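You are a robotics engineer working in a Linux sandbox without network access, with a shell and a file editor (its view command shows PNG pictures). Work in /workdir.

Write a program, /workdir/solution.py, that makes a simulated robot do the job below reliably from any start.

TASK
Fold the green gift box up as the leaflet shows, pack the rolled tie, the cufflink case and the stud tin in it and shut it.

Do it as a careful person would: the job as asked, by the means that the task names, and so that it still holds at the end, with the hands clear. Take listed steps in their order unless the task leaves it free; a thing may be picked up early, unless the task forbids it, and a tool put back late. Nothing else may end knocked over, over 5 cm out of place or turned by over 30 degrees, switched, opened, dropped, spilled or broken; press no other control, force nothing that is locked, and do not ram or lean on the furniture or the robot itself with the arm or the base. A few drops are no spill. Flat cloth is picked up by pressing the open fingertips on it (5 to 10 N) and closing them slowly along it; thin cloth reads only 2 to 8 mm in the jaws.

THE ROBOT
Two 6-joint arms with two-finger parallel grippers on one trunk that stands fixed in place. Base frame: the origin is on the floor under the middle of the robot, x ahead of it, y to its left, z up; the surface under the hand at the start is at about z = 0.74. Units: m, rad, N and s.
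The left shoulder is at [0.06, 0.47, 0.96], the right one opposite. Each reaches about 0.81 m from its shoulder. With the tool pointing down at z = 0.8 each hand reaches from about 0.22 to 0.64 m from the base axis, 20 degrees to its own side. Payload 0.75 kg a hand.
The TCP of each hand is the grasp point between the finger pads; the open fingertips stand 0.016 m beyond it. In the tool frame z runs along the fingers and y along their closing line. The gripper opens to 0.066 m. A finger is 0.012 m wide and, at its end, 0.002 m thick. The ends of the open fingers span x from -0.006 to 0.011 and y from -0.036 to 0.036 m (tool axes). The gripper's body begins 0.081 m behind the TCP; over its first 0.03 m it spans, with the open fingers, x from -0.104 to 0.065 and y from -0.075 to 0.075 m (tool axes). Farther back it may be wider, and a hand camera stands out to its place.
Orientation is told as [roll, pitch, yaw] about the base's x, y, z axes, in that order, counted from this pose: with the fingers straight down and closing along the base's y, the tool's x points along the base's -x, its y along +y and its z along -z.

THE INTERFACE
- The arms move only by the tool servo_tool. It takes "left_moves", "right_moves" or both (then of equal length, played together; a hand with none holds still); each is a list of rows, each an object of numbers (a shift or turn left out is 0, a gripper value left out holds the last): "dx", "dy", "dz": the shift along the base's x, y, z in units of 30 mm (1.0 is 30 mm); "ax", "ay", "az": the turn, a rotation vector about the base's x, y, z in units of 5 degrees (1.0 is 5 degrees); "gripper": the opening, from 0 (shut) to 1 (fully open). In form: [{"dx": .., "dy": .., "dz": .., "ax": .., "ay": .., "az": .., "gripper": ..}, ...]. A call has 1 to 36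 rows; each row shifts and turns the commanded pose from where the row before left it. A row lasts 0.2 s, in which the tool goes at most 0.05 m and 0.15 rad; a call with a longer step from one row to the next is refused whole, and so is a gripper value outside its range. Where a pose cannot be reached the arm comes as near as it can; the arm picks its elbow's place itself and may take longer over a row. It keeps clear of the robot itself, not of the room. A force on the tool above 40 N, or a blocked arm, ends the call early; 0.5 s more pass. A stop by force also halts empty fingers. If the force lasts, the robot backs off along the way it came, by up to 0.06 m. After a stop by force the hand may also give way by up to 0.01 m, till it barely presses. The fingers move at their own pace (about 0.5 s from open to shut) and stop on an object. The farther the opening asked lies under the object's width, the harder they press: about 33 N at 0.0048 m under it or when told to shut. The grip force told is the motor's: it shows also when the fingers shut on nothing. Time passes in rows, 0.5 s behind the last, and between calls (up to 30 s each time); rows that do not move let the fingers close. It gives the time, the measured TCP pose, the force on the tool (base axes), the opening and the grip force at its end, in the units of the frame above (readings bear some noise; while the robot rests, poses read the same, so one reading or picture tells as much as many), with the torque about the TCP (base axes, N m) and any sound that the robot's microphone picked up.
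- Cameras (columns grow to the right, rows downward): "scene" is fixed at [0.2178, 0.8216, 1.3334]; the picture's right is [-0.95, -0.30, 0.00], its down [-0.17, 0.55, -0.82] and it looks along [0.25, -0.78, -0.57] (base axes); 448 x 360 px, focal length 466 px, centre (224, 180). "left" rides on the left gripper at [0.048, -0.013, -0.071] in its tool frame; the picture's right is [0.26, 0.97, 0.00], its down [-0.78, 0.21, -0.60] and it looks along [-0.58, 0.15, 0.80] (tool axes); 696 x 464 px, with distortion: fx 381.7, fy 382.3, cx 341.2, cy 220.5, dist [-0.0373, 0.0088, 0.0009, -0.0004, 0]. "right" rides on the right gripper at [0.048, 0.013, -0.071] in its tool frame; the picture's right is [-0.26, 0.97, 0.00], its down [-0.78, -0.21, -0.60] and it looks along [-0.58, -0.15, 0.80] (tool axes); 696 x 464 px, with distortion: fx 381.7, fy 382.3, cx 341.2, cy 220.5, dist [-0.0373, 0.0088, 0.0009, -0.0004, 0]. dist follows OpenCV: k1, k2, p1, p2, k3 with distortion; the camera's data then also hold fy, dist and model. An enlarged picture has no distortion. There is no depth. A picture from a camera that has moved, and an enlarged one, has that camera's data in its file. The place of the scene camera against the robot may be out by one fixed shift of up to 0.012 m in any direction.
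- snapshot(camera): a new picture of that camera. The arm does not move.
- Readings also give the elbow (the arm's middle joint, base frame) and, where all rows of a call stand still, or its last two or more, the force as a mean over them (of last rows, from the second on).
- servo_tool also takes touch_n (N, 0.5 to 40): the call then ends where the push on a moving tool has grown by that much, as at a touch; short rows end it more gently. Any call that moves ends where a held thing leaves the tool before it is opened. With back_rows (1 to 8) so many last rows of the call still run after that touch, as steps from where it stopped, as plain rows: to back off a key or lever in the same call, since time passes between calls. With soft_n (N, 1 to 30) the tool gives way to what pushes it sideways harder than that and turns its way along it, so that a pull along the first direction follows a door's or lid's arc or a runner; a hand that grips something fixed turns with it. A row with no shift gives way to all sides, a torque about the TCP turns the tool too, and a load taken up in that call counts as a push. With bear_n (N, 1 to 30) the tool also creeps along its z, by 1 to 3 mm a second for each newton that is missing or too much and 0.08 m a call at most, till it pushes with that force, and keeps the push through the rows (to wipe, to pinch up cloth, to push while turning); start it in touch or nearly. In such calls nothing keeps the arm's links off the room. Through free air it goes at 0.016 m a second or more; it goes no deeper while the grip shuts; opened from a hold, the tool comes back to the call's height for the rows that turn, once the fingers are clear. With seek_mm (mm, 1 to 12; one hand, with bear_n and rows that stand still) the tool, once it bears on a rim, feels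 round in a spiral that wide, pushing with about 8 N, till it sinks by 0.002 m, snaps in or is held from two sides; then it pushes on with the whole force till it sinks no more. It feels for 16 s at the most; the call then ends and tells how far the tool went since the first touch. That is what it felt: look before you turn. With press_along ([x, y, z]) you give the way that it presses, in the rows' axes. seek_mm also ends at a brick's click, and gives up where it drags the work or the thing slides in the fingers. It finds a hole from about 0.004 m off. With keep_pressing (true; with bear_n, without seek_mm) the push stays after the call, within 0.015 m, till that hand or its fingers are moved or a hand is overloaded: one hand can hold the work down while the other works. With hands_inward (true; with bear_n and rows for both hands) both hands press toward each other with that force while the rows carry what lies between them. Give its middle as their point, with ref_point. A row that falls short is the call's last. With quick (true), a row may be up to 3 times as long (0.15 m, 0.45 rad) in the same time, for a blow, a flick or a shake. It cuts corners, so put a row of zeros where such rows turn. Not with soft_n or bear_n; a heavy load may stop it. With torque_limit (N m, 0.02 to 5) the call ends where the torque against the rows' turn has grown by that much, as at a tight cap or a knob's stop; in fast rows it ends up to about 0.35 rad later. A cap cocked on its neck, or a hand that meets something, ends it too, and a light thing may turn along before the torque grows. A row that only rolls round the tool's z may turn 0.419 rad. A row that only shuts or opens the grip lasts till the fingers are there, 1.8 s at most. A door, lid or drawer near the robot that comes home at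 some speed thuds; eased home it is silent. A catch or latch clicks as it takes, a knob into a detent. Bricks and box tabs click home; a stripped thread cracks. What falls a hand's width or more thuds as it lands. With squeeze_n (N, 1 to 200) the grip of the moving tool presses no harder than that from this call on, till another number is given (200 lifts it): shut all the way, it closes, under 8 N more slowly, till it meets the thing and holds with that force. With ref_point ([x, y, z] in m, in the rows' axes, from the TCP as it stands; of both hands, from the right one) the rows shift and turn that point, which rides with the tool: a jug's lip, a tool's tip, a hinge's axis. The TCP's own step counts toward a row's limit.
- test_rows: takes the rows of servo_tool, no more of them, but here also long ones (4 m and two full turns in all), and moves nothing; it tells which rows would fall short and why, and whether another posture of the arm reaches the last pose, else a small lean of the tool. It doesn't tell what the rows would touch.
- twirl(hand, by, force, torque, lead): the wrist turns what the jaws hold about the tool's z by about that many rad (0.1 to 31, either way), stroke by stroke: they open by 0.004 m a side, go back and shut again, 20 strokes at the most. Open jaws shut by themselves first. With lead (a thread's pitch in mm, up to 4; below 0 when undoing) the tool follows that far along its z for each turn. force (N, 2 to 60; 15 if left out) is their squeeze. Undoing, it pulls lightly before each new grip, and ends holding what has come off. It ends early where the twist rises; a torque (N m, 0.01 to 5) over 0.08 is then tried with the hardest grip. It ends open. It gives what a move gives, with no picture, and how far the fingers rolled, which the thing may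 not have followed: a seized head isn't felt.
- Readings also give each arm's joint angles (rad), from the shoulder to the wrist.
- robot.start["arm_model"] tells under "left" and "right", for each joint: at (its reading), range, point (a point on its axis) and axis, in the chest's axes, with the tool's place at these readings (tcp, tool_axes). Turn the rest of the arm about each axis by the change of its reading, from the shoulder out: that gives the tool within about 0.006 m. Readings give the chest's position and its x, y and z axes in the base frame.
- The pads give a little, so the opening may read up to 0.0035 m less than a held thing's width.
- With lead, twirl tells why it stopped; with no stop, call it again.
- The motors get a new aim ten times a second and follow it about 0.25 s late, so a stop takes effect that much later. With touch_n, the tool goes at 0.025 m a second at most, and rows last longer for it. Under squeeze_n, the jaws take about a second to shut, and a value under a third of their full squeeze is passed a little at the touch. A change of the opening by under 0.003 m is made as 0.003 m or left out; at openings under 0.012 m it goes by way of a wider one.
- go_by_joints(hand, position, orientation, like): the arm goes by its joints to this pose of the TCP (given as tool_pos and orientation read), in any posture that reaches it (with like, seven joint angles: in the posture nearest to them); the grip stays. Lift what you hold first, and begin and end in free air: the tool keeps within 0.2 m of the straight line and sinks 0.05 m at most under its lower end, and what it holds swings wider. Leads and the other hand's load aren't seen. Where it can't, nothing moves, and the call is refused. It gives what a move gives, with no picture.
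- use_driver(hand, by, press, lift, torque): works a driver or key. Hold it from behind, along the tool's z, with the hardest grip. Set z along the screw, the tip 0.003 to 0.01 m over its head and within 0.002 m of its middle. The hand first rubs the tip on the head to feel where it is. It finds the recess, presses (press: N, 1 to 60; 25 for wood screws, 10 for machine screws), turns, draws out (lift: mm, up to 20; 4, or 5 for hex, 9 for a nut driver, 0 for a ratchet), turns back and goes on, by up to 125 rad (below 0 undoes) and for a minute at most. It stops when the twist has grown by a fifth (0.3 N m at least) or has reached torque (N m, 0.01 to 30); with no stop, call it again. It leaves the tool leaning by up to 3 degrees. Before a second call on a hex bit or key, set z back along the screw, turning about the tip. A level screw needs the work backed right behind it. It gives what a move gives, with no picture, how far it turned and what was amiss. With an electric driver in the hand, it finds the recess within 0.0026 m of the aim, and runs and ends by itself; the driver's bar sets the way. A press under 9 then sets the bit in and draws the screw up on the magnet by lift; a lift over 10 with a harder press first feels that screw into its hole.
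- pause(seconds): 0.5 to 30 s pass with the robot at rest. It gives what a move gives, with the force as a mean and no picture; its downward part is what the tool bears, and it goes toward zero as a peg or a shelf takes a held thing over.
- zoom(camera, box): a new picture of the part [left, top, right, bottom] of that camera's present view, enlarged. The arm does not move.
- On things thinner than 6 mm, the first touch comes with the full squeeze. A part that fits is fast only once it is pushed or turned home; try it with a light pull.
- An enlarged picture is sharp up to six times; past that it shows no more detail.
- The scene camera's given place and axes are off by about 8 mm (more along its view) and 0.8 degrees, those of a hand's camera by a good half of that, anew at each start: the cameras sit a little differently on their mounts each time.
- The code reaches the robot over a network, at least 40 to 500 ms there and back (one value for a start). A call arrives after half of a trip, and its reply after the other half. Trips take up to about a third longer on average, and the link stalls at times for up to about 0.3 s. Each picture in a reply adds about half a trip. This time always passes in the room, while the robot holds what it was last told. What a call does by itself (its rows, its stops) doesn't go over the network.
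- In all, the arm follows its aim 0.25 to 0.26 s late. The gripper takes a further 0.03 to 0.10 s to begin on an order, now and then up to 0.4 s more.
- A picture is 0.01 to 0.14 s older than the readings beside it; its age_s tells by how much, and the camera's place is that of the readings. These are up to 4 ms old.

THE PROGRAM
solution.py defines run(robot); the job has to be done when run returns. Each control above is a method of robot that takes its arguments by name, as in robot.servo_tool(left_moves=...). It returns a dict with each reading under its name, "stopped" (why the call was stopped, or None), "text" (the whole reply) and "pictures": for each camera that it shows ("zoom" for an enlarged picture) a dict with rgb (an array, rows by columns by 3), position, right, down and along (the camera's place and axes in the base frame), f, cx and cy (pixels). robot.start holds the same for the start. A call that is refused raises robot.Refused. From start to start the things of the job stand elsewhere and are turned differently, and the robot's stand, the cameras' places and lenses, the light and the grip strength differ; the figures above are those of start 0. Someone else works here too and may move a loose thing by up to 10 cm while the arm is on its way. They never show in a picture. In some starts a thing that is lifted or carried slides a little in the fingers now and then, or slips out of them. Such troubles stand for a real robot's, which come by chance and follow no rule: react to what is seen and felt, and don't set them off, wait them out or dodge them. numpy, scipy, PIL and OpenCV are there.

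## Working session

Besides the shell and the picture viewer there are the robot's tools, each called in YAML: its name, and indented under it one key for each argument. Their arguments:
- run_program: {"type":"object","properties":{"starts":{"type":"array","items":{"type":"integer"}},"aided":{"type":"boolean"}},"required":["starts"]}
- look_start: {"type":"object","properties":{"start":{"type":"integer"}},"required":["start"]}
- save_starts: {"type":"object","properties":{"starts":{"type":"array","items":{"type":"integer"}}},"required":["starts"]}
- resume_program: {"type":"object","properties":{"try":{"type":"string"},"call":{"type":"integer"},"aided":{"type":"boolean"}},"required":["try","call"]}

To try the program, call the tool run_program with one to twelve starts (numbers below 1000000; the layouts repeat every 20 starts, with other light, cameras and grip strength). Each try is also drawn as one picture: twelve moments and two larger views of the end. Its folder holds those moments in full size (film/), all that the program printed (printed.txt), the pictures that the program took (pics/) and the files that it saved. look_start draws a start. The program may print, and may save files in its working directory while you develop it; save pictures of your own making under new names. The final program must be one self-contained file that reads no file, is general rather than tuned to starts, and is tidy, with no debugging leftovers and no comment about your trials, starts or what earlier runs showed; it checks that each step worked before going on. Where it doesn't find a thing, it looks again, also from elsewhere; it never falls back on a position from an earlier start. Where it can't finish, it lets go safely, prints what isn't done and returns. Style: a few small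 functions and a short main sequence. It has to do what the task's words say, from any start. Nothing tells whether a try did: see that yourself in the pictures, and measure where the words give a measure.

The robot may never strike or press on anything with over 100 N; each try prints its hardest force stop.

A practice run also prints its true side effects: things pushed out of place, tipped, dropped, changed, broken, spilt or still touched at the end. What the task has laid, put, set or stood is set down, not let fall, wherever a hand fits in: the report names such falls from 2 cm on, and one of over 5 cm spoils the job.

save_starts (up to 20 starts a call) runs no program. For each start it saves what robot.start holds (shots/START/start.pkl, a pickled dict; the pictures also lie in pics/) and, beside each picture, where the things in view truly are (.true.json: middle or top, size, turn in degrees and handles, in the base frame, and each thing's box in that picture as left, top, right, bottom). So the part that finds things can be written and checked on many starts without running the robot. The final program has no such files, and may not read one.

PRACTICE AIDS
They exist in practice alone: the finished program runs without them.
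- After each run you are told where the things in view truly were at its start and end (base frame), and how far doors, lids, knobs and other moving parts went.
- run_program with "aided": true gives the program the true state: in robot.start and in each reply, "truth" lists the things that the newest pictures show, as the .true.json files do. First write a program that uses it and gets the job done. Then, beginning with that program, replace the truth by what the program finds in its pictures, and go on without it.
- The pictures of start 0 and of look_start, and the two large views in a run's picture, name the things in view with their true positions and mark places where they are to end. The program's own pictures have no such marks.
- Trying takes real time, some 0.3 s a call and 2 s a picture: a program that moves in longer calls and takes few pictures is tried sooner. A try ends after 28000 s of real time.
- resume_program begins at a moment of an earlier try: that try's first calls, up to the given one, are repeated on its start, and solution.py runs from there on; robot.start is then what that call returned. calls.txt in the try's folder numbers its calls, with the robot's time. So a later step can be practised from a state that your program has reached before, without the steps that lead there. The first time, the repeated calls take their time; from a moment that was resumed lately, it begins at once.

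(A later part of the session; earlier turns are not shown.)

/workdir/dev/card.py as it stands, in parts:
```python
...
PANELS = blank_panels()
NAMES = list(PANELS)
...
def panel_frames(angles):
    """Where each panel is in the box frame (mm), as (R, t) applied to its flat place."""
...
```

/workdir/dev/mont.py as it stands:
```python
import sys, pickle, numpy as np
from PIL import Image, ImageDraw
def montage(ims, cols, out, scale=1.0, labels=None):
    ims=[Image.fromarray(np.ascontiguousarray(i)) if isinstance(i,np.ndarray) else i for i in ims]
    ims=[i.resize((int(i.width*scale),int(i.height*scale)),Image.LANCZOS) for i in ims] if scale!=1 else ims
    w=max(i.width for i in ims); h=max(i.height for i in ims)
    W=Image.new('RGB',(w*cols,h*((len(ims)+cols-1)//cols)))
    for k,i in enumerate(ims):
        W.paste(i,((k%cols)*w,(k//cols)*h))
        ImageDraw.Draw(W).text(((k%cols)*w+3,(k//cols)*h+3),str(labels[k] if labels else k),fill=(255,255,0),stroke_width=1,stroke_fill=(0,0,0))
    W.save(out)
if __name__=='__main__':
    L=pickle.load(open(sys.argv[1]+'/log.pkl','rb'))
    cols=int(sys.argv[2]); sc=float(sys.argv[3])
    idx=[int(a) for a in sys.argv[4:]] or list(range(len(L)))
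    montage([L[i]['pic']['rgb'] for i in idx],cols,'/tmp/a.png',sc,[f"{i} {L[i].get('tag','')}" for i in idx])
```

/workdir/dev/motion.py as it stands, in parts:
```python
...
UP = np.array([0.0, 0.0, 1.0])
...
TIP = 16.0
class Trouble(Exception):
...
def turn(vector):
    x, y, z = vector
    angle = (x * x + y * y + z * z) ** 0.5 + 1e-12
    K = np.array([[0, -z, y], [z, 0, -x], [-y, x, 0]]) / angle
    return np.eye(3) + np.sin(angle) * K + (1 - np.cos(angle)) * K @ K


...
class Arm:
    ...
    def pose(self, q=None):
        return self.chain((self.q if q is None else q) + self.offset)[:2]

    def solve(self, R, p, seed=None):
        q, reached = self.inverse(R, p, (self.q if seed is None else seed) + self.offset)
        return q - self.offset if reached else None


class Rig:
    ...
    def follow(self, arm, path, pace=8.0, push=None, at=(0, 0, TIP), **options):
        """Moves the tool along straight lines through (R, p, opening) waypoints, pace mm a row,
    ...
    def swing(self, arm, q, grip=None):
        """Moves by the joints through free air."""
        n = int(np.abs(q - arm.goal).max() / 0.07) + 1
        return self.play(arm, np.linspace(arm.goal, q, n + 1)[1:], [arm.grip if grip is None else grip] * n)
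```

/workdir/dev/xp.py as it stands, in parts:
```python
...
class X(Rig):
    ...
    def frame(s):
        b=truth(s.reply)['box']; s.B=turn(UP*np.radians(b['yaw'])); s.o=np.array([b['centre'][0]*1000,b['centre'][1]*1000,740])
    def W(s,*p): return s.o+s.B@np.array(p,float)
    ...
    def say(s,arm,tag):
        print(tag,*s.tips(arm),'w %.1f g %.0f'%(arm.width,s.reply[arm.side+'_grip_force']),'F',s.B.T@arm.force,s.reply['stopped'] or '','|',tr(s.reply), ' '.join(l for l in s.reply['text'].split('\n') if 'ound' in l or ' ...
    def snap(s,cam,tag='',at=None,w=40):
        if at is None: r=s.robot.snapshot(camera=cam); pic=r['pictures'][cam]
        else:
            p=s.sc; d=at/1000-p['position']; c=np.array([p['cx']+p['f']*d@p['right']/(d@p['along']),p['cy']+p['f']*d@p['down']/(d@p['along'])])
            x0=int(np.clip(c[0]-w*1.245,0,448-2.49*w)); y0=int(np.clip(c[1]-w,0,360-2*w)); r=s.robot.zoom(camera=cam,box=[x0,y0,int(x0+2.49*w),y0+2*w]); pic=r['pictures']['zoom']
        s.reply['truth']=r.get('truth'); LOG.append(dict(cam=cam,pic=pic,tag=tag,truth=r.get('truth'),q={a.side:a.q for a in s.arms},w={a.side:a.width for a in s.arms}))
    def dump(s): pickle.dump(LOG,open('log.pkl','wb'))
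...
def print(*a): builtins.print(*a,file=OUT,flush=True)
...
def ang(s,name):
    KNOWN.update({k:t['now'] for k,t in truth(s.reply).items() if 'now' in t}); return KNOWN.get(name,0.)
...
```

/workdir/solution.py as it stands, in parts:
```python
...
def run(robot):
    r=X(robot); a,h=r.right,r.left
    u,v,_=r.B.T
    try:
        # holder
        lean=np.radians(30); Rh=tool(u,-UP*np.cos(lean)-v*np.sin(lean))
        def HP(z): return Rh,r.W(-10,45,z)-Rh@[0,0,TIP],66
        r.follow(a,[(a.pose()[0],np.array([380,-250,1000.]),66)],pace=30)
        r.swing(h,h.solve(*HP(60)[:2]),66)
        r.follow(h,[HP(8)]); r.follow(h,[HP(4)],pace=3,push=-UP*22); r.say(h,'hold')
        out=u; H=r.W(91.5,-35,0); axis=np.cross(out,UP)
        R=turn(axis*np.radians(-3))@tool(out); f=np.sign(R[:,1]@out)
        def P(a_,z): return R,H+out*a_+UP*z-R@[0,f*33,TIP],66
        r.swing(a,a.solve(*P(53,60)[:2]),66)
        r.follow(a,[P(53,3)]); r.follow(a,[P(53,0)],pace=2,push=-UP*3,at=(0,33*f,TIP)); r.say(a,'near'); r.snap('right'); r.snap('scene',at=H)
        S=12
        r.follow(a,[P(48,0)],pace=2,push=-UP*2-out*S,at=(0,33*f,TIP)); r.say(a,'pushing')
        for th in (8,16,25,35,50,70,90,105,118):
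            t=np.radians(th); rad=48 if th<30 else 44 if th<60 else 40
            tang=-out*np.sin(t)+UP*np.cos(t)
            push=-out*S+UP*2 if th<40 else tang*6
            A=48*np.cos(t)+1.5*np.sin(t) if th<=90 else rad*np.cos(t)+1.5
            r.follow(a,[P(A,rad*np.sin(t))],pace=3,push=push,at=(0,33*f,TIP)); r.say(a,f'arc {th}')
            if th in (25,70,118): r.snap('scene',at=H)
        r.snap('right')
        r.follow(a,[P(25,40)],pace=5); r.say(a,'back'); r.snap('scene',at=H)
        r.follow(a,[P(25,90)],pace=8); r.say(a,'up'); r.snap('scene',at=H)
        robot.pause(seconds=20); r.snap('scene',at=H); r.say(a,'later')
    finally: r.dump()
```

```bash
cd /workdir; cat > /tmp/t.py <<'EOF'
import sys,pickle; sys.path.insert(0,'/workdir/dev')
from motion import *
np.set_printoptions(precision=1,suppress=True,linewidth=170)
st=pickle.load(open('/workdir/shots/18/start.pkl','rb'))
a=Arm('right',st); a.offset=np.radians([1.17,0.17,-0.09,-2.98,-0.3,-1.72])
print(a.points,a.axes,np.degrees(a.home),np.degrees(a.range),a.tool,sep='\n')
def tool(closing, pointing=-UP):
    z=np.array(pointing,float); z/=np.linalg.norm(z); y=np.array(closing,float); y-=z*(y@z); y/=np.linalg.norm(y); return np.c_[np.cross(y,z),y,z]
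B=turn(UP*np.radians(-13)); u,v,_=B.T; o=np.array([387,6,740.])
for sg in (1,-1):
  for vv in (-35,-50):
    for z in (0,60):
      R=tool(sg*u); p=o+u*(144.5-33)+v*vv+UP*(z+16)
      for d in (0,3,-3):
        s=a.q.copy(); s[5]+=d; s=np.clip(s,*a.range.T)
        q=a.solve(R,p,s); print(sg,vv,z,d,None if q is None else np.degrees(q))
EOF
python3 /tmp/t.py
```

```text
[[  60.1 -470.   912. ]
 [  60.1 -470.   960. ]
 [  47.3 -476.6 1265.5]
 [ 223.8 -385.4 1242.1]
 [ 312.  -339.8 1230.4]
 [ 311.  -340.1 1125.7]]
[[ 0.   0.   1. ]
 [-0.5  0.9  0. ]
 [-0.5  0.9  0. ]
 [ 0.9  0.5 -0.1]
 [-0.5  0.9  0. ]
 [-0.  -0.  -1. ]]
[ 27.3 -13.9 110.6   0.1  83.8  27.1]
[[-175.  175.]
 [-104.   70.]
 [   2.  178.]
 [-175.  175.]
 [-105.  126.]
 [-175.  175.]]
(array([[-1., -0., -0.],
       [-0.,  1., -0.],
       [ 0., -0., -1.]]), array([ 310.2, -340.3, 1030.7]))
1 -35 0 0 [ 43.1  69.4  30.8   3.   80.  148.9]
1 -35 0 3 [ 43.1  69.4  30.7   3.   80.  148.9]
1 -35 0 -3 None
1 -35 60 0 [ 43.1  65.2  27.6   3.   87.4 148.9]
1 -35 60 3 [ 43.1  65.2  27.6   3.   87.4 148.9]
1 -35 60 -3 None
1 -50 0 0 [ 42.3  64.   41.7   3.   74.5 148.1]
1 -50 0 3 [ 42.3  64.   41.8   3.   74.5 148.1]
1 -50 0 -3 None
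1 -50 60 0 [ 42.3  59.1  39.8   3.   81.3 148.1]
1 -50 60 3 [ 42.3  59.1  39.8   3.   81.3 148.1]
1 -50 60 -3 None
-1 -35 0 0 [ 43.1  69.5  30.6   3.   80.2 -31.1]
-1 -35 0 3 None
-1 -35 0 -3 [ 43.1  69.5  30.6   3.   80.2 -31.1]
-1 -35 60 0 [ 43.1  65.3  27.4   3.   87.5 -31.1]
-1 -35 60 3 None
-1 -35 60 -3 [ 43.1  65.3  27.4   3.   87.5 -31.1]
-1 -50 0 0 [ 42.3  64.   41.6   3.   74.6 -31.8]
-1 -50 0 3 None
-1 -50 0 -3 [ 42.3  64.   41.6   3.   74.6 -31.8]
-1 -50 60 0 [ 42.3  59.1  39.7   3.   81.5 -31.8]
-1 -50 60 3 None
-1 -50 60 -3 [ 42.3  59.1  39.7   3.   81.5 -31.8]
```

```bash
cd /workdir; sed -i 's/H=r.W(91.5,-35,0)/H=r.W(91.5,-58,0)/; s/r.W(-10,45,z)/r.W(-10,20,z)/' solution.py
```

```text
(no output)
```

run_program:
  starts: [18]
  aided: true

```text
start 18: the program ran to its end; ended at 71 s after 30 calls; force stops 0; side effects: gift box is still touched; picture: runs/024_start18/film.png
truly, at the start (base frame, m): green gift box middle [0.387, 0.006, 0.741], turned -13.0 degrees; rolled tie middle [0.572, -0.323, 0.757], turned 171.0 degrees; green gift box inside top [0.387, 0.007, 0.743], turned -13.0 degrees; cufflink case middle [0.317, -0.36, 0.753], turned 135.0 degrees; stud tin middle [0.565, -0.128, 0.751], turned -126.0 degrees; green gift box left side middle [0.274, 0.033, 0.741], turned to 0.0 degrees (shut 90.0, open 0.0); green gift box left front ear middle [0.25, -0.072, 0.741], turned to -0.0 degrees (shut 90.0, open 0.0); green gift box left back ear middle [0.299, 0.135, 0.741], turned to 0.0 degrees (shut 90.0, open 0.0); green gift box inner wall middle [0.35, -0.15, 0.741], turned to 0.0 degrees (shut 90.0, open 0.0); green gift box front wall middle [0.362, -0.097, 0.741], turned to -0.0 degrees (shut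 90.0, open 0.0); green gift box back wall middle [0.411, 0.109, 0.741], turned to -0.0 degrees (shut 90.0, open 0.0); green gift box wall top middle [0.356, -0.124, 0.741], turned to -0.0 degrees (shut 90.0, open 0.0); green gift box right side middle [0.499, -0.021, 0.741], turned to 0.0 degrees (shut 90.0, open 0.0); green gift box left lid wing middle [0.333, 0.234, 0.741], turned to 0.0 degrees (shut 90.0, open 0.0); green gift box right front ear middle [0.474, -0.125, 0.741], turned to -0.0 degrees (shut 90.0, open 0.0); green gift box lid middle [0.434, 0.207, 0.741], turned to 0.0 degrees (shut 90.0, open 0.0)
truly, at the end (base frame, m): green gift box middle [0.385, 0.005, 0.741], turned -14.0 degrees; rolled tie middle [0.572, -0.323, 0.757], turned 171.0 degrees; green gift box inside top [0.385, 0.007, 0.743], turned -14.0 degrees; cufflink case middle [0.317, -0.36, 0.753], turned 135.0 degrees; stud tin middle [0.565, -0.128, 0.751], turned -126.0 degrees; green gift box back wall middle [0.411, 0.108, 0.741], turned to 0.0 degrees (shut 90.0, open 0.0); green gift box left side middle [0.273, 0.033, 0.742], turned to 0.0 degrees (shut 90.0, open 0.0); green gift box right side middle [0.497, -0.023, 0.744], turned to 6.7 degrees (shut 90.0, open 0.0); green gift box right front ear middle [0.471, -0.127, 0.744], turned to -0.0 degrees (shut 90.0, open 0.0); green gift box left back ear middle [0.298, 0.135, 0.742], turned to 0.0 degrees (shut 90.0, open 0.0); green gift box front wall middle [0.359, -0.098, 0.742], turned to -0.0 degrees (shut 90.0, open 0.0); green gift box right back ear middle [0.522, 0.079, 0.744], turned to 0.0 degrees (shut 90.0, open 0.0); green gift box wall top middle [0.352, -0.124, 0.742], turned to -0.0 degrees (shut 90.0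, open 0.0); green gift box left front ear middle [0.247, -0.071, 0.742], turned to -0.0 degrees (shut 90.0, open 0.0); green gift box inner wall middle [0.346, -0.15, 0.742], turned to -0.0 degrees (shut 90.0, open 0.0); green gift box lid middle [0.435, 0.205, 0.742], turned to -0.0 degrees (shut 90.0, open 0.0)
truly, parts that move: green gift box left side turns from 90 (shut) to 0 (open) degrees: 0 at the start, 0 to 0 on the way, 0 at the end; green gift box left front ear turns from 90 (shut) to 0 (open) degrees: -0 at the start, -0 to -0 on the way, -0 at the end; green gift box left back ear turns from 90 (shut) to 0 (open) degrees: 0 at the start, 0 to 0 on the way, 0 at the end; green gift box inner wall turns from 90 (shut) to 0 (open) degrees: 0 at the start, 0 to 0 on the way, -0 at the end; green gift box front wall turns from 90 (shut) to 0 (open) degrees: -0 at the start, -0 to -0 on the way, -0 at the end; green gift box back wall turns from 90 (shut) to 0 (open) degrees: -0 at the start, -0 to -0 on the way, 0 at the end; green gift box wall top turns from 90 (shut) to 0 (open) degrees: -0 at the start, -0 to -0 on the way, -0 at the end; green gift box right side turns from 90 (shut) to 0 (open) degrees: 0 at the start, 0 to 24.9 on the way, 6.7 at the end
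```

```bash
cd /workdir; cat runs/024_start18/out.txt; python3 dev/mont.py runs/024_start18 3 0.6
```

```text
hold [-44.8  20.    6.4] [21.  20.   6.4] w 65.8 g 0 F [-0.1  1.8 34.3]  | box [0.387, 0.006, 0.741] -13.0 tilt 0  
near [ 79.8 -59.4   3.1] [145.  -59.6  -0.2] w 65.3 g 0 F [-0.7 -2.2 11.9]  | box [0.387, 0.006, 0.741] -13.0 tilt 0  
pushing [ 73.1 -57.1   3.6] [139.  -57.9   0.1] w 66.0 g 0 F [25.3 16.6  0.3]  | box [0.387, 0.006, 0.741] -13.0 tilt 0  
arc 8 [ 71.6 -58.8   8.8] [137.4 -59.7   4.6] w 66.0 g 0 F [ 6.9 -7.2 -5.6]  | box [0.386, 0.005, 0.741] -14.0 tilt 0 RS=5.2 
arc 16 [ 70.9 -59.2  12.7] [136.8 -60.1   8.7] w 66.1 g 0 F [22.5 11.3 -6.8]  | box [0.385, 0.005, 0.741] -14.0 tilt 0 RS=10.2 
arc 25 [ 69.2 -59.7  18.3] [135.  -60.8  14.1] w 66.0 g 0 F [24.5 15.8 -8. ]  | box [0.385, 0.005, 0.741] -14.0 tilt 0 RS=16.8 
arc 35 [ 66.7 -58.8  24.7] [132.6 -60.3  20.6] w 66.0 g 0 F [24.6 14.3 -4.2]  | box [0.385, 0.005, 0.741] -14.0 tilt 0 RS=24.9 
arc 50 [ 51.4 -52.7  36.6] [117.3 -52.5  32.6] w 66.0 g 0 F [12.  18.3 -4.5]  | box [0.385, 0.005, 0.741] -14.0 tilt 0 RS=6.7 
arc 70 [ 32.1 -52.1  38.2] [ 98.  -51.5  34. ] w 66.0 g 0 F [11.2 18.1 -4.4]  | box [0.385, 0.005, 0.741] -14.0 tilt 0 RS=6.7 
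arc 90 [ 13.3 -53.6  37.4] [ 79.2 -53.2  32.7] w 66.0 g 0 F [10.6 17.2 -3.1]  | box [0.385, 0.005, 0.741] -14.0 tilt 0 RS=6.7 
arc 105 [  3.6 -54.9  34. ] [ 69.4 -54.5  29. ] w 66.0 g 0 F [10.4 17.5 -3.8]  | box [0.385, 0.005, 0.741] -14.0 tilt 0 RS=6.7 
arc 118 [ -4.4 -55.7  30.5] [ 61.4 -55.6  25.6] w 66.0 g 0 F [ 4.8  7.2 -4.7]  | box [0.385, 0.005, 0.741] -14.0 tilt 0 RS=6.7 
back [ 52.4 -57.4  44. ] [118.4 -57.3  41.1] w 66.0 g 0 F [-11.2 -16.7   0.6]  | box [0.385, 0.005, 0.741] -14.0 tilt 0 RS=6.7 
up [ 51.2 -56.2  88. ] [117.1 -56.8  83.8] w 66.0 g 0 F [-1.  -0.4 -5.6]  | box [0.385, 0.005, 0.741] -14.0 tilt 0 RS=6.7 
later [ 51.2 -56.2  88. ] [117.1 -56.8  83.8] w 66.0 g 0 F [-1.  -0.4 -5.6]  | box [0.385, 0.005, 0.741] -14.0 tilt 0 RS=6.7 
```

View /tmp/a.png

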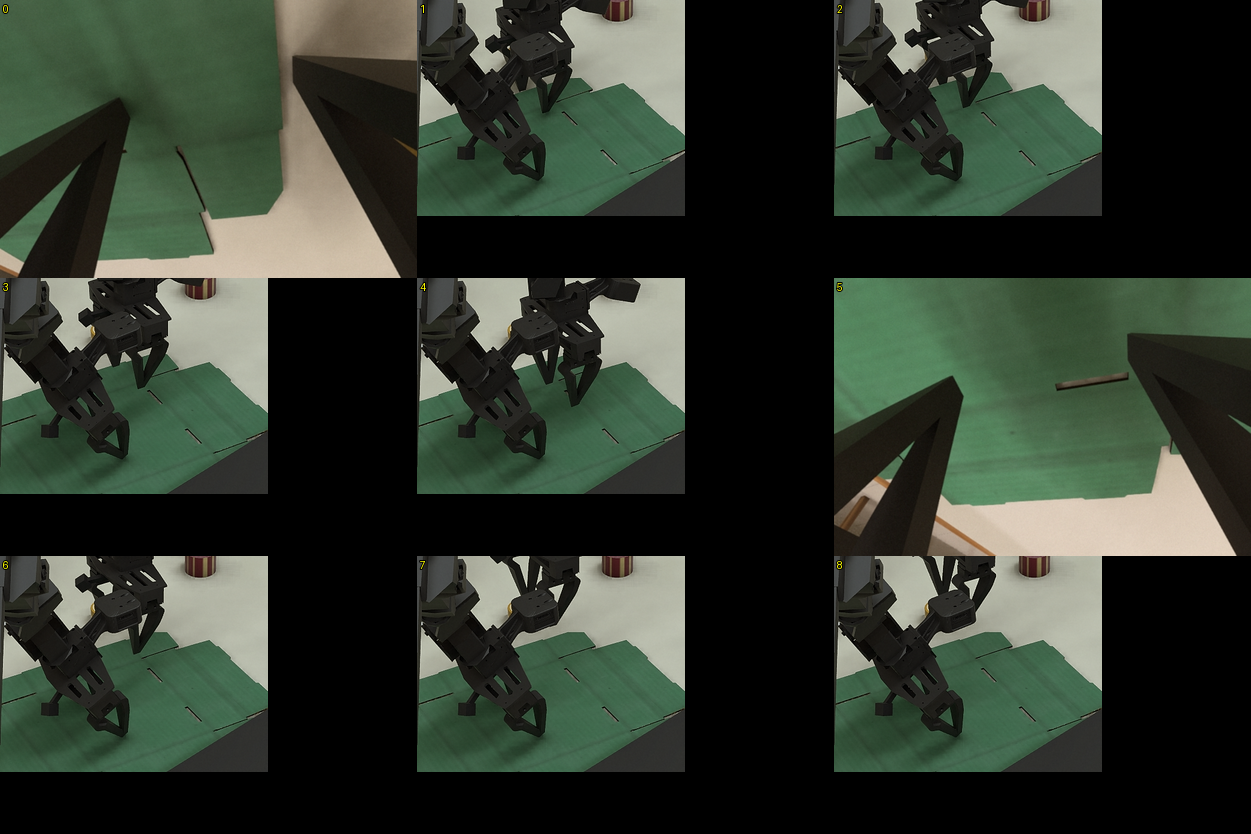

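```bash
cd /workdir; cat > solution.py <<'EOF'
import sys; sys.path.insert(0,'/workdir/dev')
from xp import *
def run(robot):
    r=X(robot); a,h=r.right,r.left
    u,v,_=r.B.T
    try:
        # holder
        lean=np.radians(30); Rh=tool(u,-UP*np.cos(lean)-v*np.sin(lean))
        def HP(z): return Rh,r.W(-10,20,z)-Rh@[0,0,TIP],66
        r.follow(a,[(a.pose()[0],np.array([380,-250,1000.]),66)],pace=30)
        r.swing(h,h.solve(*HP(60)[:2]),66)
        r.follow(h,[HP(10)]); r.follow(h,[HP(6)],pace=3,push=-UP*22); r.say(h,'hold')
        out=u; H=r.W(91.5,-58,0); axis=np.cross(out,UP)
        R=turn(axis*np.radians(-3))@tool(out); f=np.sign(R[:,1]@out)
        def P(a_,z): return R,H+out*a_+UP*z-R@[0,f*33,TIP],66
        r.swing(a,a.solve(*P(53,60)[:2]),66)
        at=(0,33*f,TIP); rest=0
        for ths in ((8,16,24),(16,24,32,40,50,60,75,90,100,110,120)):
            r.follow(a,[P(55,3)]); r.follow(a,[P(53,0)],pace=2,push=-UP*3,at=at); r.say(a,'near')
            r.follow(a,[P(48,0)],pace=2,push=-UP*2-out*12,at=at); r.say(a,'pushing')
            for th in ths:
                t=np.radians(th); F=min(9,0.43*(th-rest)); tang=-out*np.sin(t)+UP*np.cos(t)
                S=min(14,F/np.sin(t)) if th>30 else 14
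                push=-out*S+UP*(F-S*np.sin(t))/np.cos(t) if th<90 else tang*11
                below=np.interp(th,[0,30,90],[0.8*rest,0.8*rest,9])
                A=48*np.cos(t)+1.5*np.sin(t) if th<=90 else 39*np.cos(t)+1.5
                r.follow(a,[P(A,48*np.sin(t)-below if th<=90 else 39*np.sin(t))],pace=3,push=push,at=at); r.say(a,f'arc {th}')
                if th in (75,120): r.snap('scene',at=H)
            if th<90: r.follow(a,[P(56,18)],pace=5)
            else: r.snap('right'); r.follow(a,[P(30,40)],pace=5)
            r.say(a,'back'); rest=r.ang('right side')
        r.follow(a,[P(30,90)],pace=8); r.say(a,'up'); r.snap('scene',at=H)
        robot.pause(seconds=20); r.snap('scene',at=H); r.say(a,'later')
    finally: r.dump()
EOF
```

```text
(no output)
```

run_program:
  starts: [18]
  aided: true

```text
start 18: the program ran to its end; ended at 81 s after 35 calls; force stops 0; side effects: gift box is still touched; picture: runs/025_start18/film.png
truly, at the start (base frame, m): green gift box middle [0.387, 0.006, 0.741], turned -13.0 degrees; rolled tie middle [0.572, -0.323, 0.757], turned 171.0 degrees; green gift box inside top [0.387, 0.007, 0.743], turned -13.0 degrees; cufflink case middle [0.317, -0.36, 0.753], turned 135.0 degrees; stud tin middle [0.565, -0.128, 0.751], turned -126.0 degrees; green gift box left side middle [0.274, 0.033, 0.741], turned to 0.0 degrees (shut 90.0, open 0.0); green gift box left front ear middle [0.25, -0.072, 0.741], turned to -0.0 degrees (shut 90.0, open 0.0); green gift box left back ear middle [0.299, 0.135, 0.741], turned to 0.0 degrees (shut 90.0, open 0.0); green gift box inner wall middle [0.35, -0.15, 0.741], turned to 0.0 degrees (shut 90.0, open 0.0); green gift box front wall middle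 [0.362, -0.097, 0.741], turned to -0.0 degrees (shut 90.0, open 0.0); green gift box back wall middle [0.411, 0.109, 0.741], turned to -0.0 degrees (shut 90.0, open 0.0); green gift box wall top middle [0.356, -0.124, 0.741], turned to -0.0 degrees (shut 90.0, open 0.0); green gift box right side middle [0.499, -0.021, 0.741], turned to 0.0 degrees (shut 90.0, open 0.0); green gift box left lid wing middle [0.333, 0.234, 0.741], turned to 0.0 degrees (shut 90.0, open 0.0); green gift box right front ear middle [0.474, -0.125, 0.741], turned to -0.0 degrees (shut 90.0, open 0.0); green gift box lid middle [0.434, 0.207, 0.741], turned to 0.0 degrees (shut 90.0, open 0.0)
truly, at the end (base frame, m): green gift box middle [0.382, 0.004, 0.741], turned -15.0 degrees; rolled tie middle [0.572, -0.323, 0.757], turned 171.0 degrees; green gift box inside top [0.383, 0.005, 0.743], turned -15.0 degrees; cufflink case middle [0.317, -0.36, 0.753], turned 135.0 degrees; stud tin middle [0.565, -0.128, 0.751], turned -126.0 degrees; green gift box back wall middle [0.41, 0.106, 0.742], turned to 0.0 degrees (shut 90.0, open 0.0); green gift box right side middle [0.477, -0.022, 0.765], turned to 74.8 degrees (shut 90.0, open 0.0); green gift box right front ear middle [0.449, -0.126, 0.765], turned to -1.1 degrees (shut 90.0, open 0.0); green gift box left side middle [0.271, 0.034, 0.742], turned to 0.0 degrees (shut 90.0, open 0.0); green gift box left back ear middle [0.298, 0.136, 0.742], turned to 0.1 degrees (shut 90.0, open 0.0); green gift box right back ear middle [0.505, 0.08, 0.764], turned to -1.1 degrees (shut 90.0, open 0.0); green gift box front wall middle [0.355, -0.098, 0.742], turned to 0.0 degrees (shut 90.0, open 0.0); green gift box wall top middle [0.348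, -0.125, 0.742], turned to -0.0 degrees (shut 90.0, open 0.0); green gift box left front ear middle [0.243, -0.07, 0.742], turned to 0.0 degrees (shut 90.0, open 0.0); green gift box lid middle [0.436, 0.203, 0.742], turned to -0.0 degrees (shut 90.0, open 0.0); green gift box inner wall middle [0.341, -0.151, 0.742], turned to -0.0 degrees (shut 90.0, open 0.0)
truly, parts that move: green gift box left side turns from 90 (shut) to 0 (open) degrees: 0 at the start, 0 to 0 on the way, 0 at the end; green gift box left front ear turns from 90 (shut) to 0 (open) degrees: -0 at the start, -0 to -0 on the way, 0 at the end; green gift box left back ear turns from 90 (shut) to 0 (open) degrees: 0 at the start, 0 to 0.1 on the way, 0.1 at the end; green gift box inner wall turns from 90 (shut) to 0 (open) degrees: 0 at the start, 0 to 0 on the way, -0 at the end; green gift box front wall turns from 90 (shut) to 0 (open) degrees: -0 at the start, -0 to -0 on the way, 0 at the end; green gift box back wall turns from 90 (shut) to 0 (open) degrees: -0 at the start, -0 to -0 on the way, 0 at the end; green gift box wall top turns from 90 (shut) to 0 (open) degrees: -0 at the start, -0 to -0 on the way, -0 at the end; green gift box right side turns from 90 (shut) to 0 (open) degrees: 0 at the start, 0 to 136.1 on the way, 74.8 at the end
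```

```bash
cd /workdir; cat runs/025_start18/out.txt; python3 dev/mont.py runs/025_start18 3 0.6
```

```text
hold [-46.   21.3   6.6] [19.7 21.1  6.6] w 65.7 g 0 F [ 2.2  0.8 32. ]  | box [0.387, 0.006, 0.741] -13.0 tilt 0  
near [ 81.5 -59.    3.1] [147.2 -59.1  -0.1] w 65.8 g 0 F [11.3 10.  10.5]  | box [0.387, 0.006, 0.741] -13.0 tilt 0  
pushing [ 73.2 -56.9   3.8] [139.1 -57.3   0.2] w 66.0 g 0 F [26.1 17.1 -0.4]  | box [0.387, 0.006, 0.741] -13.0 tilt 0  
arc 8 [ 70.6 -59.8   6.6] [136.5 -60.4   2.1] w 66.1 g 1 F [16.2  1.9 -5.5]  | box [0.385, 0.005, 0.741] -14.0 tilt 0 RS=2.4 
arc 16 [ 69.1 -60.2  14. ] [135.1 -61.1   9.5] w 66.1 g 1 F [27.4 15.2 -5.9]  | box [0.384, 0.005, 0.741] -14.0 tilt 0 RS=11.0 
arc 24 [ 67.9 -60.3  18.4] [133.7 -61.2  13.9] w 66.0 g 0 F [25.2 13.5 -6.4]  | box [0.384, 0.005, 0.741] -14.0 tilt 0 RS=16.3 
back [ 82.2 -57.5  22.6] [148.1 -57.4  19.2] w 66.0 g 0 F [-13.1 -17.5   1.2]  | box [0.384, 0.005, 0.741] -14.0 tilt 0 RS=1.6 
near [ 81.4 -59.4   3. ] [147.  -60.1  -0. ] w 65.7 g 0 F [ 8.   8.  12.8]  | box [0.384, 0.005, 0.741] -14.0 tilt 0 RS=1.6 
pushing [ 70.1 -56.    4.1] [136.  -56.5   0. ] w 66.0 g 0 F [22.7 15.7  0.9]  | box [0.384, 0.005, 0.741] -14.0 tilt 0 RS=1.6 
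arc 16 [ 67.7 -58.7  11.7] [133.5 -59.4   6.9] w 66.0 g 0 F [21.3  8.6 -4.9]  | box [0.383, 0.004, 0.741] -15.0 tilt 0 RS=9.5 
arc 24 [ 66.  -58.5  18.1] [131.9 -59.5  13.2] w 66.0 g 0 F [25.5 16.3 -6.6]  | box [0.383, 0.004, 0.741] -15.0 tilt 0 RS=17.5 
arc 32 [ 62.9 -58.6  25.6] [128.7 -59.5  20.9] w 66.0 g 0 F [25.6 15.9 -2.5]  | box [0.382, 0.004, 0.741] -15.0 tilt 0 RS=27.5 
arc 40 [ 61.3 -58.8  28.5] [127.1 -59.7  23.8] w 66.0 g 0 F [19.2  6.6 -3.2]  | box [0.382, 0.004, 0.741] -15.0 tilt 0 RS=31.4 
arc 50 [ 57.1 -58.2  33.9] [123.  -59.1  29.9] w 66.0 g 0 F [18.   9.2 -1.2]  | box [0.382, 0.004, 0.741] -15.0 tilt 0 RS=40.4 
arc 60 [ 49.1 -56.9  40.2] [114.9 -57.9  36.5] w 66.0 g 0 F [12.2  4.8  0.2]  | box [0.382, 0.004, 0.741] -15.0 tilt 0 RS=54.3 
arc 75 [ 30.4 -55.3  38.3] [ 96.2 -55.   33.8] w 66.0 g 0 F [15.7 16.6 -2.9]  | box [0.382, 0.004, 0.741] -15.0 tilt 0 RS=77.8 
arc 90 [ 13.4 -54.5  38.8] [ 79.1 -54.2  33.5] w 66.0 g 0 F [14.5 15.1 -2. ]  | box [0.382, 0.004, 0.741] -15.0 tilt 0 RS=105.1 
arc 100 [  5.7 -54.5  36.2] [ 71.4 -54.   30.8] w 66.0 g 0 F [14.4 15.5 -3.6]  | box [0.382, 0.004, 0.741] -15.0 tilt 0 RS=119.0 
arc 110 [ -2.1 -54.9  32.5] [ 63.7 -54.5  27. ] w 66.0 g 0 F [13.3 15.3 -1.9]  | box [0.382, 0.004, 0.741] -15.0 tilt 0 RS=133.6 
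arc 120 [ -3.5 -55.2  32. ] [ 62.3 -54.9  26.9] w 66.0 g 0 F [15.  17.4  0.1]  | box [0.382, 0.004, 0.741] -15.0 tilt 0 RS=135.6 RFe=-1.9 RBe=-1.8 
back [ 57.  -56.9  44.2] [122.9 -56.8  40.5] w 66.0 g 0 F [-11.8 -16.4   1.9]  | box [0.382, 0.004, 0.741] -15.0 tilt 0 RS=74.8 RFe=-1.1 RBe=-1.1 
up [ 58.3 -57.5  88.2] [124.2 -58.   84.8] w 66.0 g 0 F [ 3.7  5.6 -5.3]  | box [0.382, 0.004, 0.741] -15.0 tilt 0 RS=74.8 RFe=-1.1 RBe=-1.1 
later [ 58.3 -57.5  88.2] [124.2 -58.   84.8] w 66.0 g 0 F [ 3.7  5.6 -5.3]  | box [0.382, 0.004, 0.741] -15.0 tilt 0 RS=74.8 RFe=-1.1 RBe=-1.1 
```

```bash
cd /workdir
cat dev/lay.py; python3 dev/lay.py; ls /tmp/*.png; python3 -c "
import numpy as np; np.set_printoptions(suppress=True,precision=3); print(np.load('dev/true_poses.npy'))"; cat shots/3/pics/000_scene.true.json | head -c 1500
```

```text
import sys, json, pickle, numpy as np, cv2
sys.path.insert(0,'dev')
from card import PANELS
from top import topview
from mont import montage
def things(s):
    T={}
    for c in ['scene','left','right']:
        for t in json.load(open(f'shots/{s}/pics/000_{c}.true.json'))['things']: T[t['name']]=t
    return T
if __name__=='__main__':
    P=np.load('dev/true_poses.npy'); ims=[]; res=0.003
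    px=lambda x,y:(int((0.6-y)/res),int((0.85-x)/res))
    for s in range(20):
        S=pickle.load(open(f'shots/{s}/start.pkl','rb')); im=topview(S['pictures']['scene'],0.74,res).copy(); T=things(s)
        a=P[s][2]; R=np.array([[np.cos(a),-np.sin(a)],[np.sin(a),np.cos(a)]])
        for p in PANELS.values():
            cv2.polylines(im,[np.array([px(*(R@np.array(q)/1000+P[s][:2])) for q in p[3]])],True,(255,0,255),1)
        for n,c in (('rolled tie',(255,0,0)),('cufflink case',(0,0,255)),('stud tin',(255,200,0))):
            if n in T: cv2.circle(im,px(*T[n]['centre'][:2]),9,c,2)
        if 'box leaflet' in T:
            t=T['box leaflet']; cv2.polylines(im,[cv2.boxPoints((px(*t['centre'][:2]),(t['size'][1]/res,t['size'][0]/res),-t['yaw'])).astype(int)],True,(0,255,255),1)
        cv2.line(im,px(.18,.6),px(.18,-.6),(255,255,255),1)
        for x in (.3,.4,.5,.6):
            for y in (-.2,0,.2,.4): cv2.circle(im,px(x,y),1,(255,0,0),-1)
        ims.append(im[20:260,:360])
        print(s,np.round(P[s][:2],2),round(np.degrees(a)),[T[n]['centre'][:2] if n in T else None for n in ('rolled tie','cufflink case','stud tin')],(T['box leaflet']['centre'][:2],T['box leaflet']['yaw']) if 'box leaflet' in T else None)
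    montage(ims,5,'/tmp/a.png')
0 [0.41 0.11] 32 [[0.506, -0.207], [0.592, -0.12], [0.28, -0.07]] None
1 [0.32 0.14] -2 [[0.449, -0.098], [0.366, -0.155], [0.349, -0.07]] None
2 [0.44 0.26] -19 [[0.414, -0.131], [0.419, -0.04], [0.318, 0.026]] None
3 [0.3  0.19] 1 [[0.569, -0.054], [0.326, -0.167], [0.325, -0.07]] ([0.602, 0.266], -87.0)
4 [0.44 0.04] 6 [[0.623, -0.142], [0.602, -0.234], [0.436, -0.218]] None
5 [0.31 0.11] 1 [[0.408, -0.127], [0.324, -0.125], [0.499, 0.069]] None
6 [0.47 0.12] -1 [[0.324, -0.146], [0.642, -0.108], [0.308, -0.042]] None
7 [0.31 0.13] 23 [None, [0.369, -0.104], [0.291, -0.112]] None
8 [0.26 0.2 ] -16 [[0.433, -0.012], [0.282, -0.244], [0.274, -0.05]] ([0.673, 0.247], -82.0)
9 [0.46 0.11] -7 [[0.639, -0.176], [0.596, -0.091], [0.397, -0.125]] None
10 [0.29 0.05] 15 [[0.419, -0.175], [0.298, -0.247], [0.474, -0.268]] ([0.662, 0.074], -104.0)
11 [0.26 0.07] -1 [[0.438, -0.127], [0.336, -0.206], [0.425, -0.255]] ([0.626, 0.1], -102.0)
12 [0.43 0.25] -34 [[0.535, -0.144], [0.521, 0.031], [0.383, -0.005]] None
13 [0.37 0.2 ] -5 [[0.296, -0.081], [0.533, -0.142], [0.428, -0.067]] None
14 [0.41 0.2 ] 12 [[0.4, -0.277], [0.321, -0.09], [0.525, -0.029]] None
15 [0.36 0.12] -4 [[0.285, -0.236], [0.443, -0.204], [0.591, -0.056]] None
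16 [0.44 0.07] 25 [[0.393, -0.344], [0.594, -0.264], [0.505, -0.241]] None
17 [0.42 0.06] -27 [[0.582, -0.137], [0.634, -0.302], [0.429, -0.207]] None
18 [0.39 0.01] -13 [[0.572, -0.323], [0.317, -0.36], [0.565, -0.128]] None
19 [ 0.46 -0.01] 13 [[0.535, -0.237], [0.411, -0.302], [0.282, -0.234]] None
/tmp/a.png
/tmp/all_scene.png
/tmp/b.png
/tmp/r0.png
/tmp/r1.png
/tmp/r2.png
/tmp/r4.png
[[ 0.409  0.108  0.564]
 [ 0.323  0.145 -0.03 ]
 [ 0.441  0.256 -0.336]
 [ 0.305  0.193  0.014]
 [ 0.435  0.035  0.096]
 [ 0.308  0.114  0.009]
 [ 0.473  0.122 -0.014]
 [ 0.313  0.131  0.408]
 [ 0.263  0.197 -0.287]
 [ 0.46   0.109 -0.119]
 [ 0.285  0.053  0.263]
 [ 0.262  0.065 -0.018]
 [ 0.432  0.249 -0.593]
 [ 0.367  0.203 -0.091]
 [ 0.406  0.202  0.205]
 [ 0.362  0.115 -0.07 ]
 [ 0.436  0.073  0.444]
 [ 0.424  0.057 -0.479]
 [ 0.387  0.006 -0.233]
 [ 0.458 -0.005  0.226]]
{"time_s": 0.0, "things": [{"name": "green gift box", "centre": [0.305, 0.193, 0.741], "size": [0.183, 0.163, 0.003], "yaw": 1.0, "tilt": 0, "foot_top_z": [0.74, 0.743], "box": [143, 119, 241, 217]}, {"name": "rolled tie", "centre": [0.569, -0.054, 0.757], "size": [0.05, 0.05, 0.034], "yaw": -89.0, "tilt": 0, "foot_top_z": [0.74, 0.774], "box": [324, 95, 348, 121]}, {"name": "green gift box inside", "top": [0.305, 0.195, 0.743], "size": [0.156, 0.126], "yaw": 1.0}, {"name": "cufflink case", "centre": [0.326, -0.167, 0.753], "size": [0.062, 0.044, 0.026], "yaw": 67.0, "tilt": 0, "foot_top_z": [0.74, 0.766], "box": [328, 205, 362, 239]}, {"name": "stud tin", "centre": [0.325, -0.07, 0.751], "size": [0.046, 0.046, 0.022], "yaw": 80.0, "tilt": 0, "foot_top_z": [0.74, 0.762], "box": [293, 194, 315, 216]}, {"name": "box leaflet", "centre": [0.602, 0.266, 0.873], "size": [0.42, 0.193, 0.265], "yaw": -87.0, "tilt": 0, "foot_top_z":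 [0.74, 1.005], "box": [124, 0, 326, 112]}, {"name": "green gift box right back ear", "centre": [0.419, 0.3, 0.741], "handles": [[0.415, 0.32, 0.741]], "moves": "turns", "axis": [1.0, 0.01, 0.0], "pivot": [0.42, 0.273, 0.741], "now": 0.0, "shut_open": [90.0, 0.0], "box": [158, 98, 187, 118]}, {"name": "green gift box right lid wing", "centre": [0.408, 0.404, 0.741], "handles": [[0.421, 0.415, 0.741]], "moves": "turns", "axis": [0.01, -1.0, 0.0], "pivot": [0.389, 0.4, 0.741], "now": 0.0, "shut_open": [90.0, 0.0], "box": [104, 79, 157, 112]}, {"name": "green 
```

View /tmp/a.png

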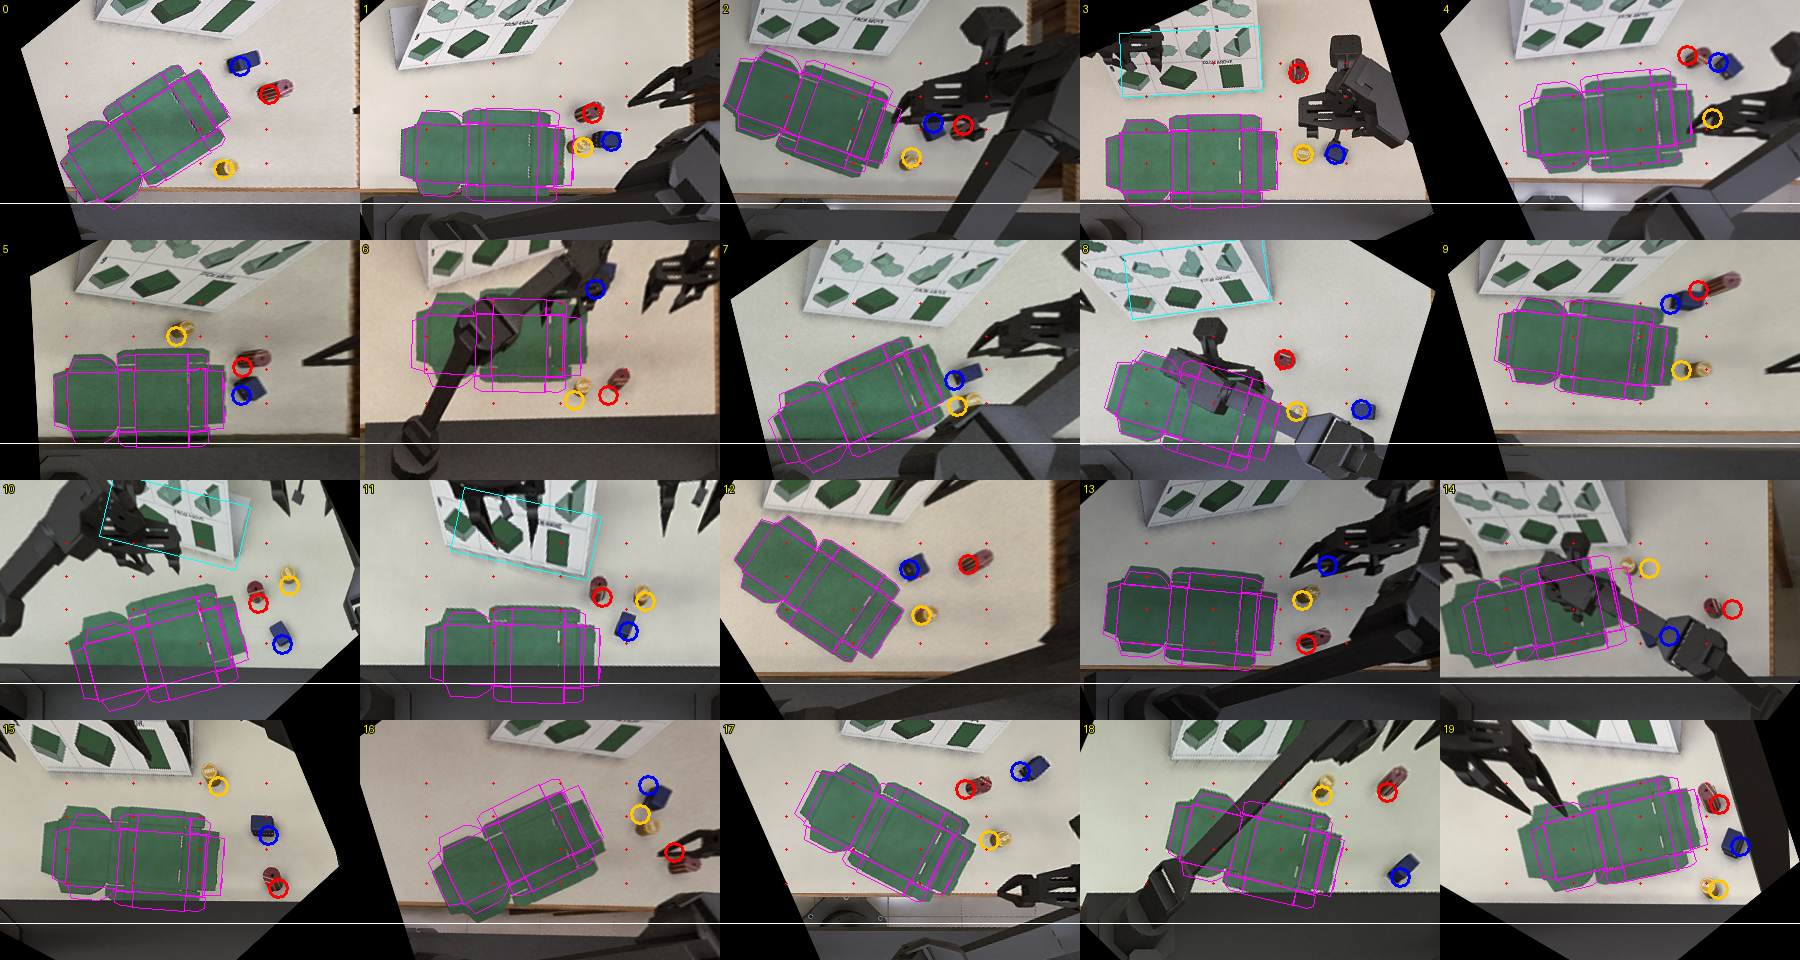

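```bash
cd /workdir; cat >> dev/xp.py <<'EOF'
from card import PANELS, NAMES, panel_frames
TRUE={'side-':'left side','side+':'right side','fear-':'left front ear','fear+':'right front ear','bear-':'left back ear','bear+':'right back ear','front':'front wall','top':'wall top','inner':'inner wall','back':'back wall','lid':'lid','wing-':'left lid wing','wing+':'right lid wing','flap':'lid flap'}
def angles(s,**over):
    A={n:s.ang(TRUE[n]) if n in TRUE else 0. for n in NAMES}; A.update({k.replace('P','+').replace('M','-'):v for k,v in over.items()}); return A
def spot(s,name,p,A):
    R,t=panel_frames([A[n] for n in NAMES])[name]; return s.o+s.B@(R@np.array(p,float)+t), s.B@R
def best(s,arm,R,p):
    """nearest posture for R or its half turn"""
    out=[]
    for F in (np.eye(3),np.diag([-1.,-1,1])):
        for d in (0,3,-3):
            seed=arm.q.copy(); seed[5]=np.clip(seed[5]+d,-3,3); q=arm.solve(R@F,p,seed)
            if q is not None: out.append((np.abs(q-arm.q).max(),R@F,q))
    return min(out,key=lambda t:t[0])[1:]
def goto(s,arm,R,p,grip):
    for d in (0,3,-3):
        seed=arm.q.copy(); seed[5]=np.clip(seed[5]+d,-3,3); q=arm.solve(R,p,seed)
        if q is not None: return s.swing(arm,q,grip)
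    raise Trouble('reach %s'%p)
def hold(s,h,uv,closing,lean_to,lean,N=22,w=66,z=3):
    Rh=tool(closing,-UP*np.cos(np.radians(lean))-lean_to*np.sin(np.radians(lean))); z+=5.5*np.sin(np.radians(lean))
    HP=lambda dz:(Rh,s.W(*uv,z+dz)-Rh@[0,0,TIP],w)
    s.goto(h,*HP(70)); s.follow(h,[HP(5)]); s.follow(h,[HP(0)],pace=3,push=-UP*N); s.say(h,'hold')
def rise(s,arm,dz=70,grip=None):
    R,p=arm.pose(); g=arm.grip if grip is None else grip; s.follow(arm,[(R,p,arm.grip)],pace=3); s.follow(arm,[(R,p+UP*dz,g)],pace=10)
def lift(s,a,name,uv,out,L,strokes,flip=1,lean=0,Fy=9,verbose=False):
    H=s.W(*uv,0); axis=np.cross(out,UP)
    R=turn(out*np.radians(lean))@turn(axis*np.radians(-3))@tool(out*flip); f=np.sign(R[:,1]@out); at=(0,33*f,TIP)
    P=lambda a_,z:(R,H+out*a_+UP*z-R@at,66)
    s.goto(a,*P(L+7,70))
    for ths in strokes:
        rest=s.ang(TRUE[name]); gap=0.8*L*np.sin(np.radians(rest))
        s.follow(a,[P(L+7,3)]); s.follow(a,[P(L+5,0)],pace=2,push=-UP*3,at=at)
        s.follow(a,[P(L,0)],pace=2,push=-UP*2-out*12,at=at)
        for th in ths:
            t=np.radians(th); F=min(Fy,Fy/21*(th-rest)); tang=-out*np.sin(t)+UP*np.cos(t)
            S=min(14,F/np.sin(t)) if th>30 else 14
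            push=-out*S+UP*(F-S*np.sin(t))/np.cos(t) if th<55 else tang*F*0.6
            below=np.interp(th,[30,90],[gap,9])
            A=L*np.cos(t)+1.5*np.sin(t) if th<=90 else (L-9)*np.cos(t)+1.5
            s.follow(a,[P(A,L*np.sin(t)-below if th<=90 else (L-9)*np.sin(t))],pace=3,push=push,at=at)
            if verbose: s.say(a,f'arc {th}')
        s.say(a,f'end {th}')
        if th<90: s.follow(a,[P(L+8,L*np.sin(t)-below-4)],pace=5)
        else: s.follow(a,[P(5,L),P(25,L+10)],pace=5)
        s.say(a,'back')
X.angles,X.spot,X.best,X.goto,X.hold,X.rise,X.lift=angles,spot,best,goto,hold,rise,lift
EOF
cat > solution.py <<'EOF'
import sys; sys.path.insert(0,'/workdir/dev')
from xp import *
def run(robot):
    r=X(robot); a,h=r.right,r.left
    u,v,_=r.B.T
    try:
        r.follow(a,[(a.pose()[0],np.array([380,-250,1000.]),66)],pace=30)
        r.hold(h,(-20,25),u,v,30)
        r.lift(a,'side+',(91.5,-58),u,48,((10,20,30),(16,24,32,40,50,60,75,90,105,120,135)),verbose=True)
        r.rise(a,40); r.frame(); r.snap('scene',at=r.W(90,-80,20))
        R=tool(u)
        def E(al,z=0):
            p,Q=r.spot('fear+',(137.5,-118,0),r.angles(fearP=al)); n=-Q[:,2]*[1,1,0]; n/=np.linalg.norm(n)
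            return R,p+n*9+UP*(z-18+TIP),0
        r.goto(a,*E(-20,40)); r.follow(a,[E(-20)])
        last=-20
        for al in (30,60,90,90,120,135,150,170):
            r.follow(a,[E(x) for x in np.linspace(last,al,int((al-last)/15)+2)[1:]],pace=5); r.say(a,f'ear {al}')
            if al in (135,170): r.snap('scene',at=r.W(90,-80,20))
            last=al*0.4-20
            r.follow(a,[E(x) for x in np.linspace(al,last,int((al-last)/15)+2)[1:]],pace=8); r.say(a,'   off')
        r.rise(a,60); r.snap('scene',at=r.W(90,-80,20)); r.snap('right')
    finally: r.dump()
EOF
```

```text
(no output)
```

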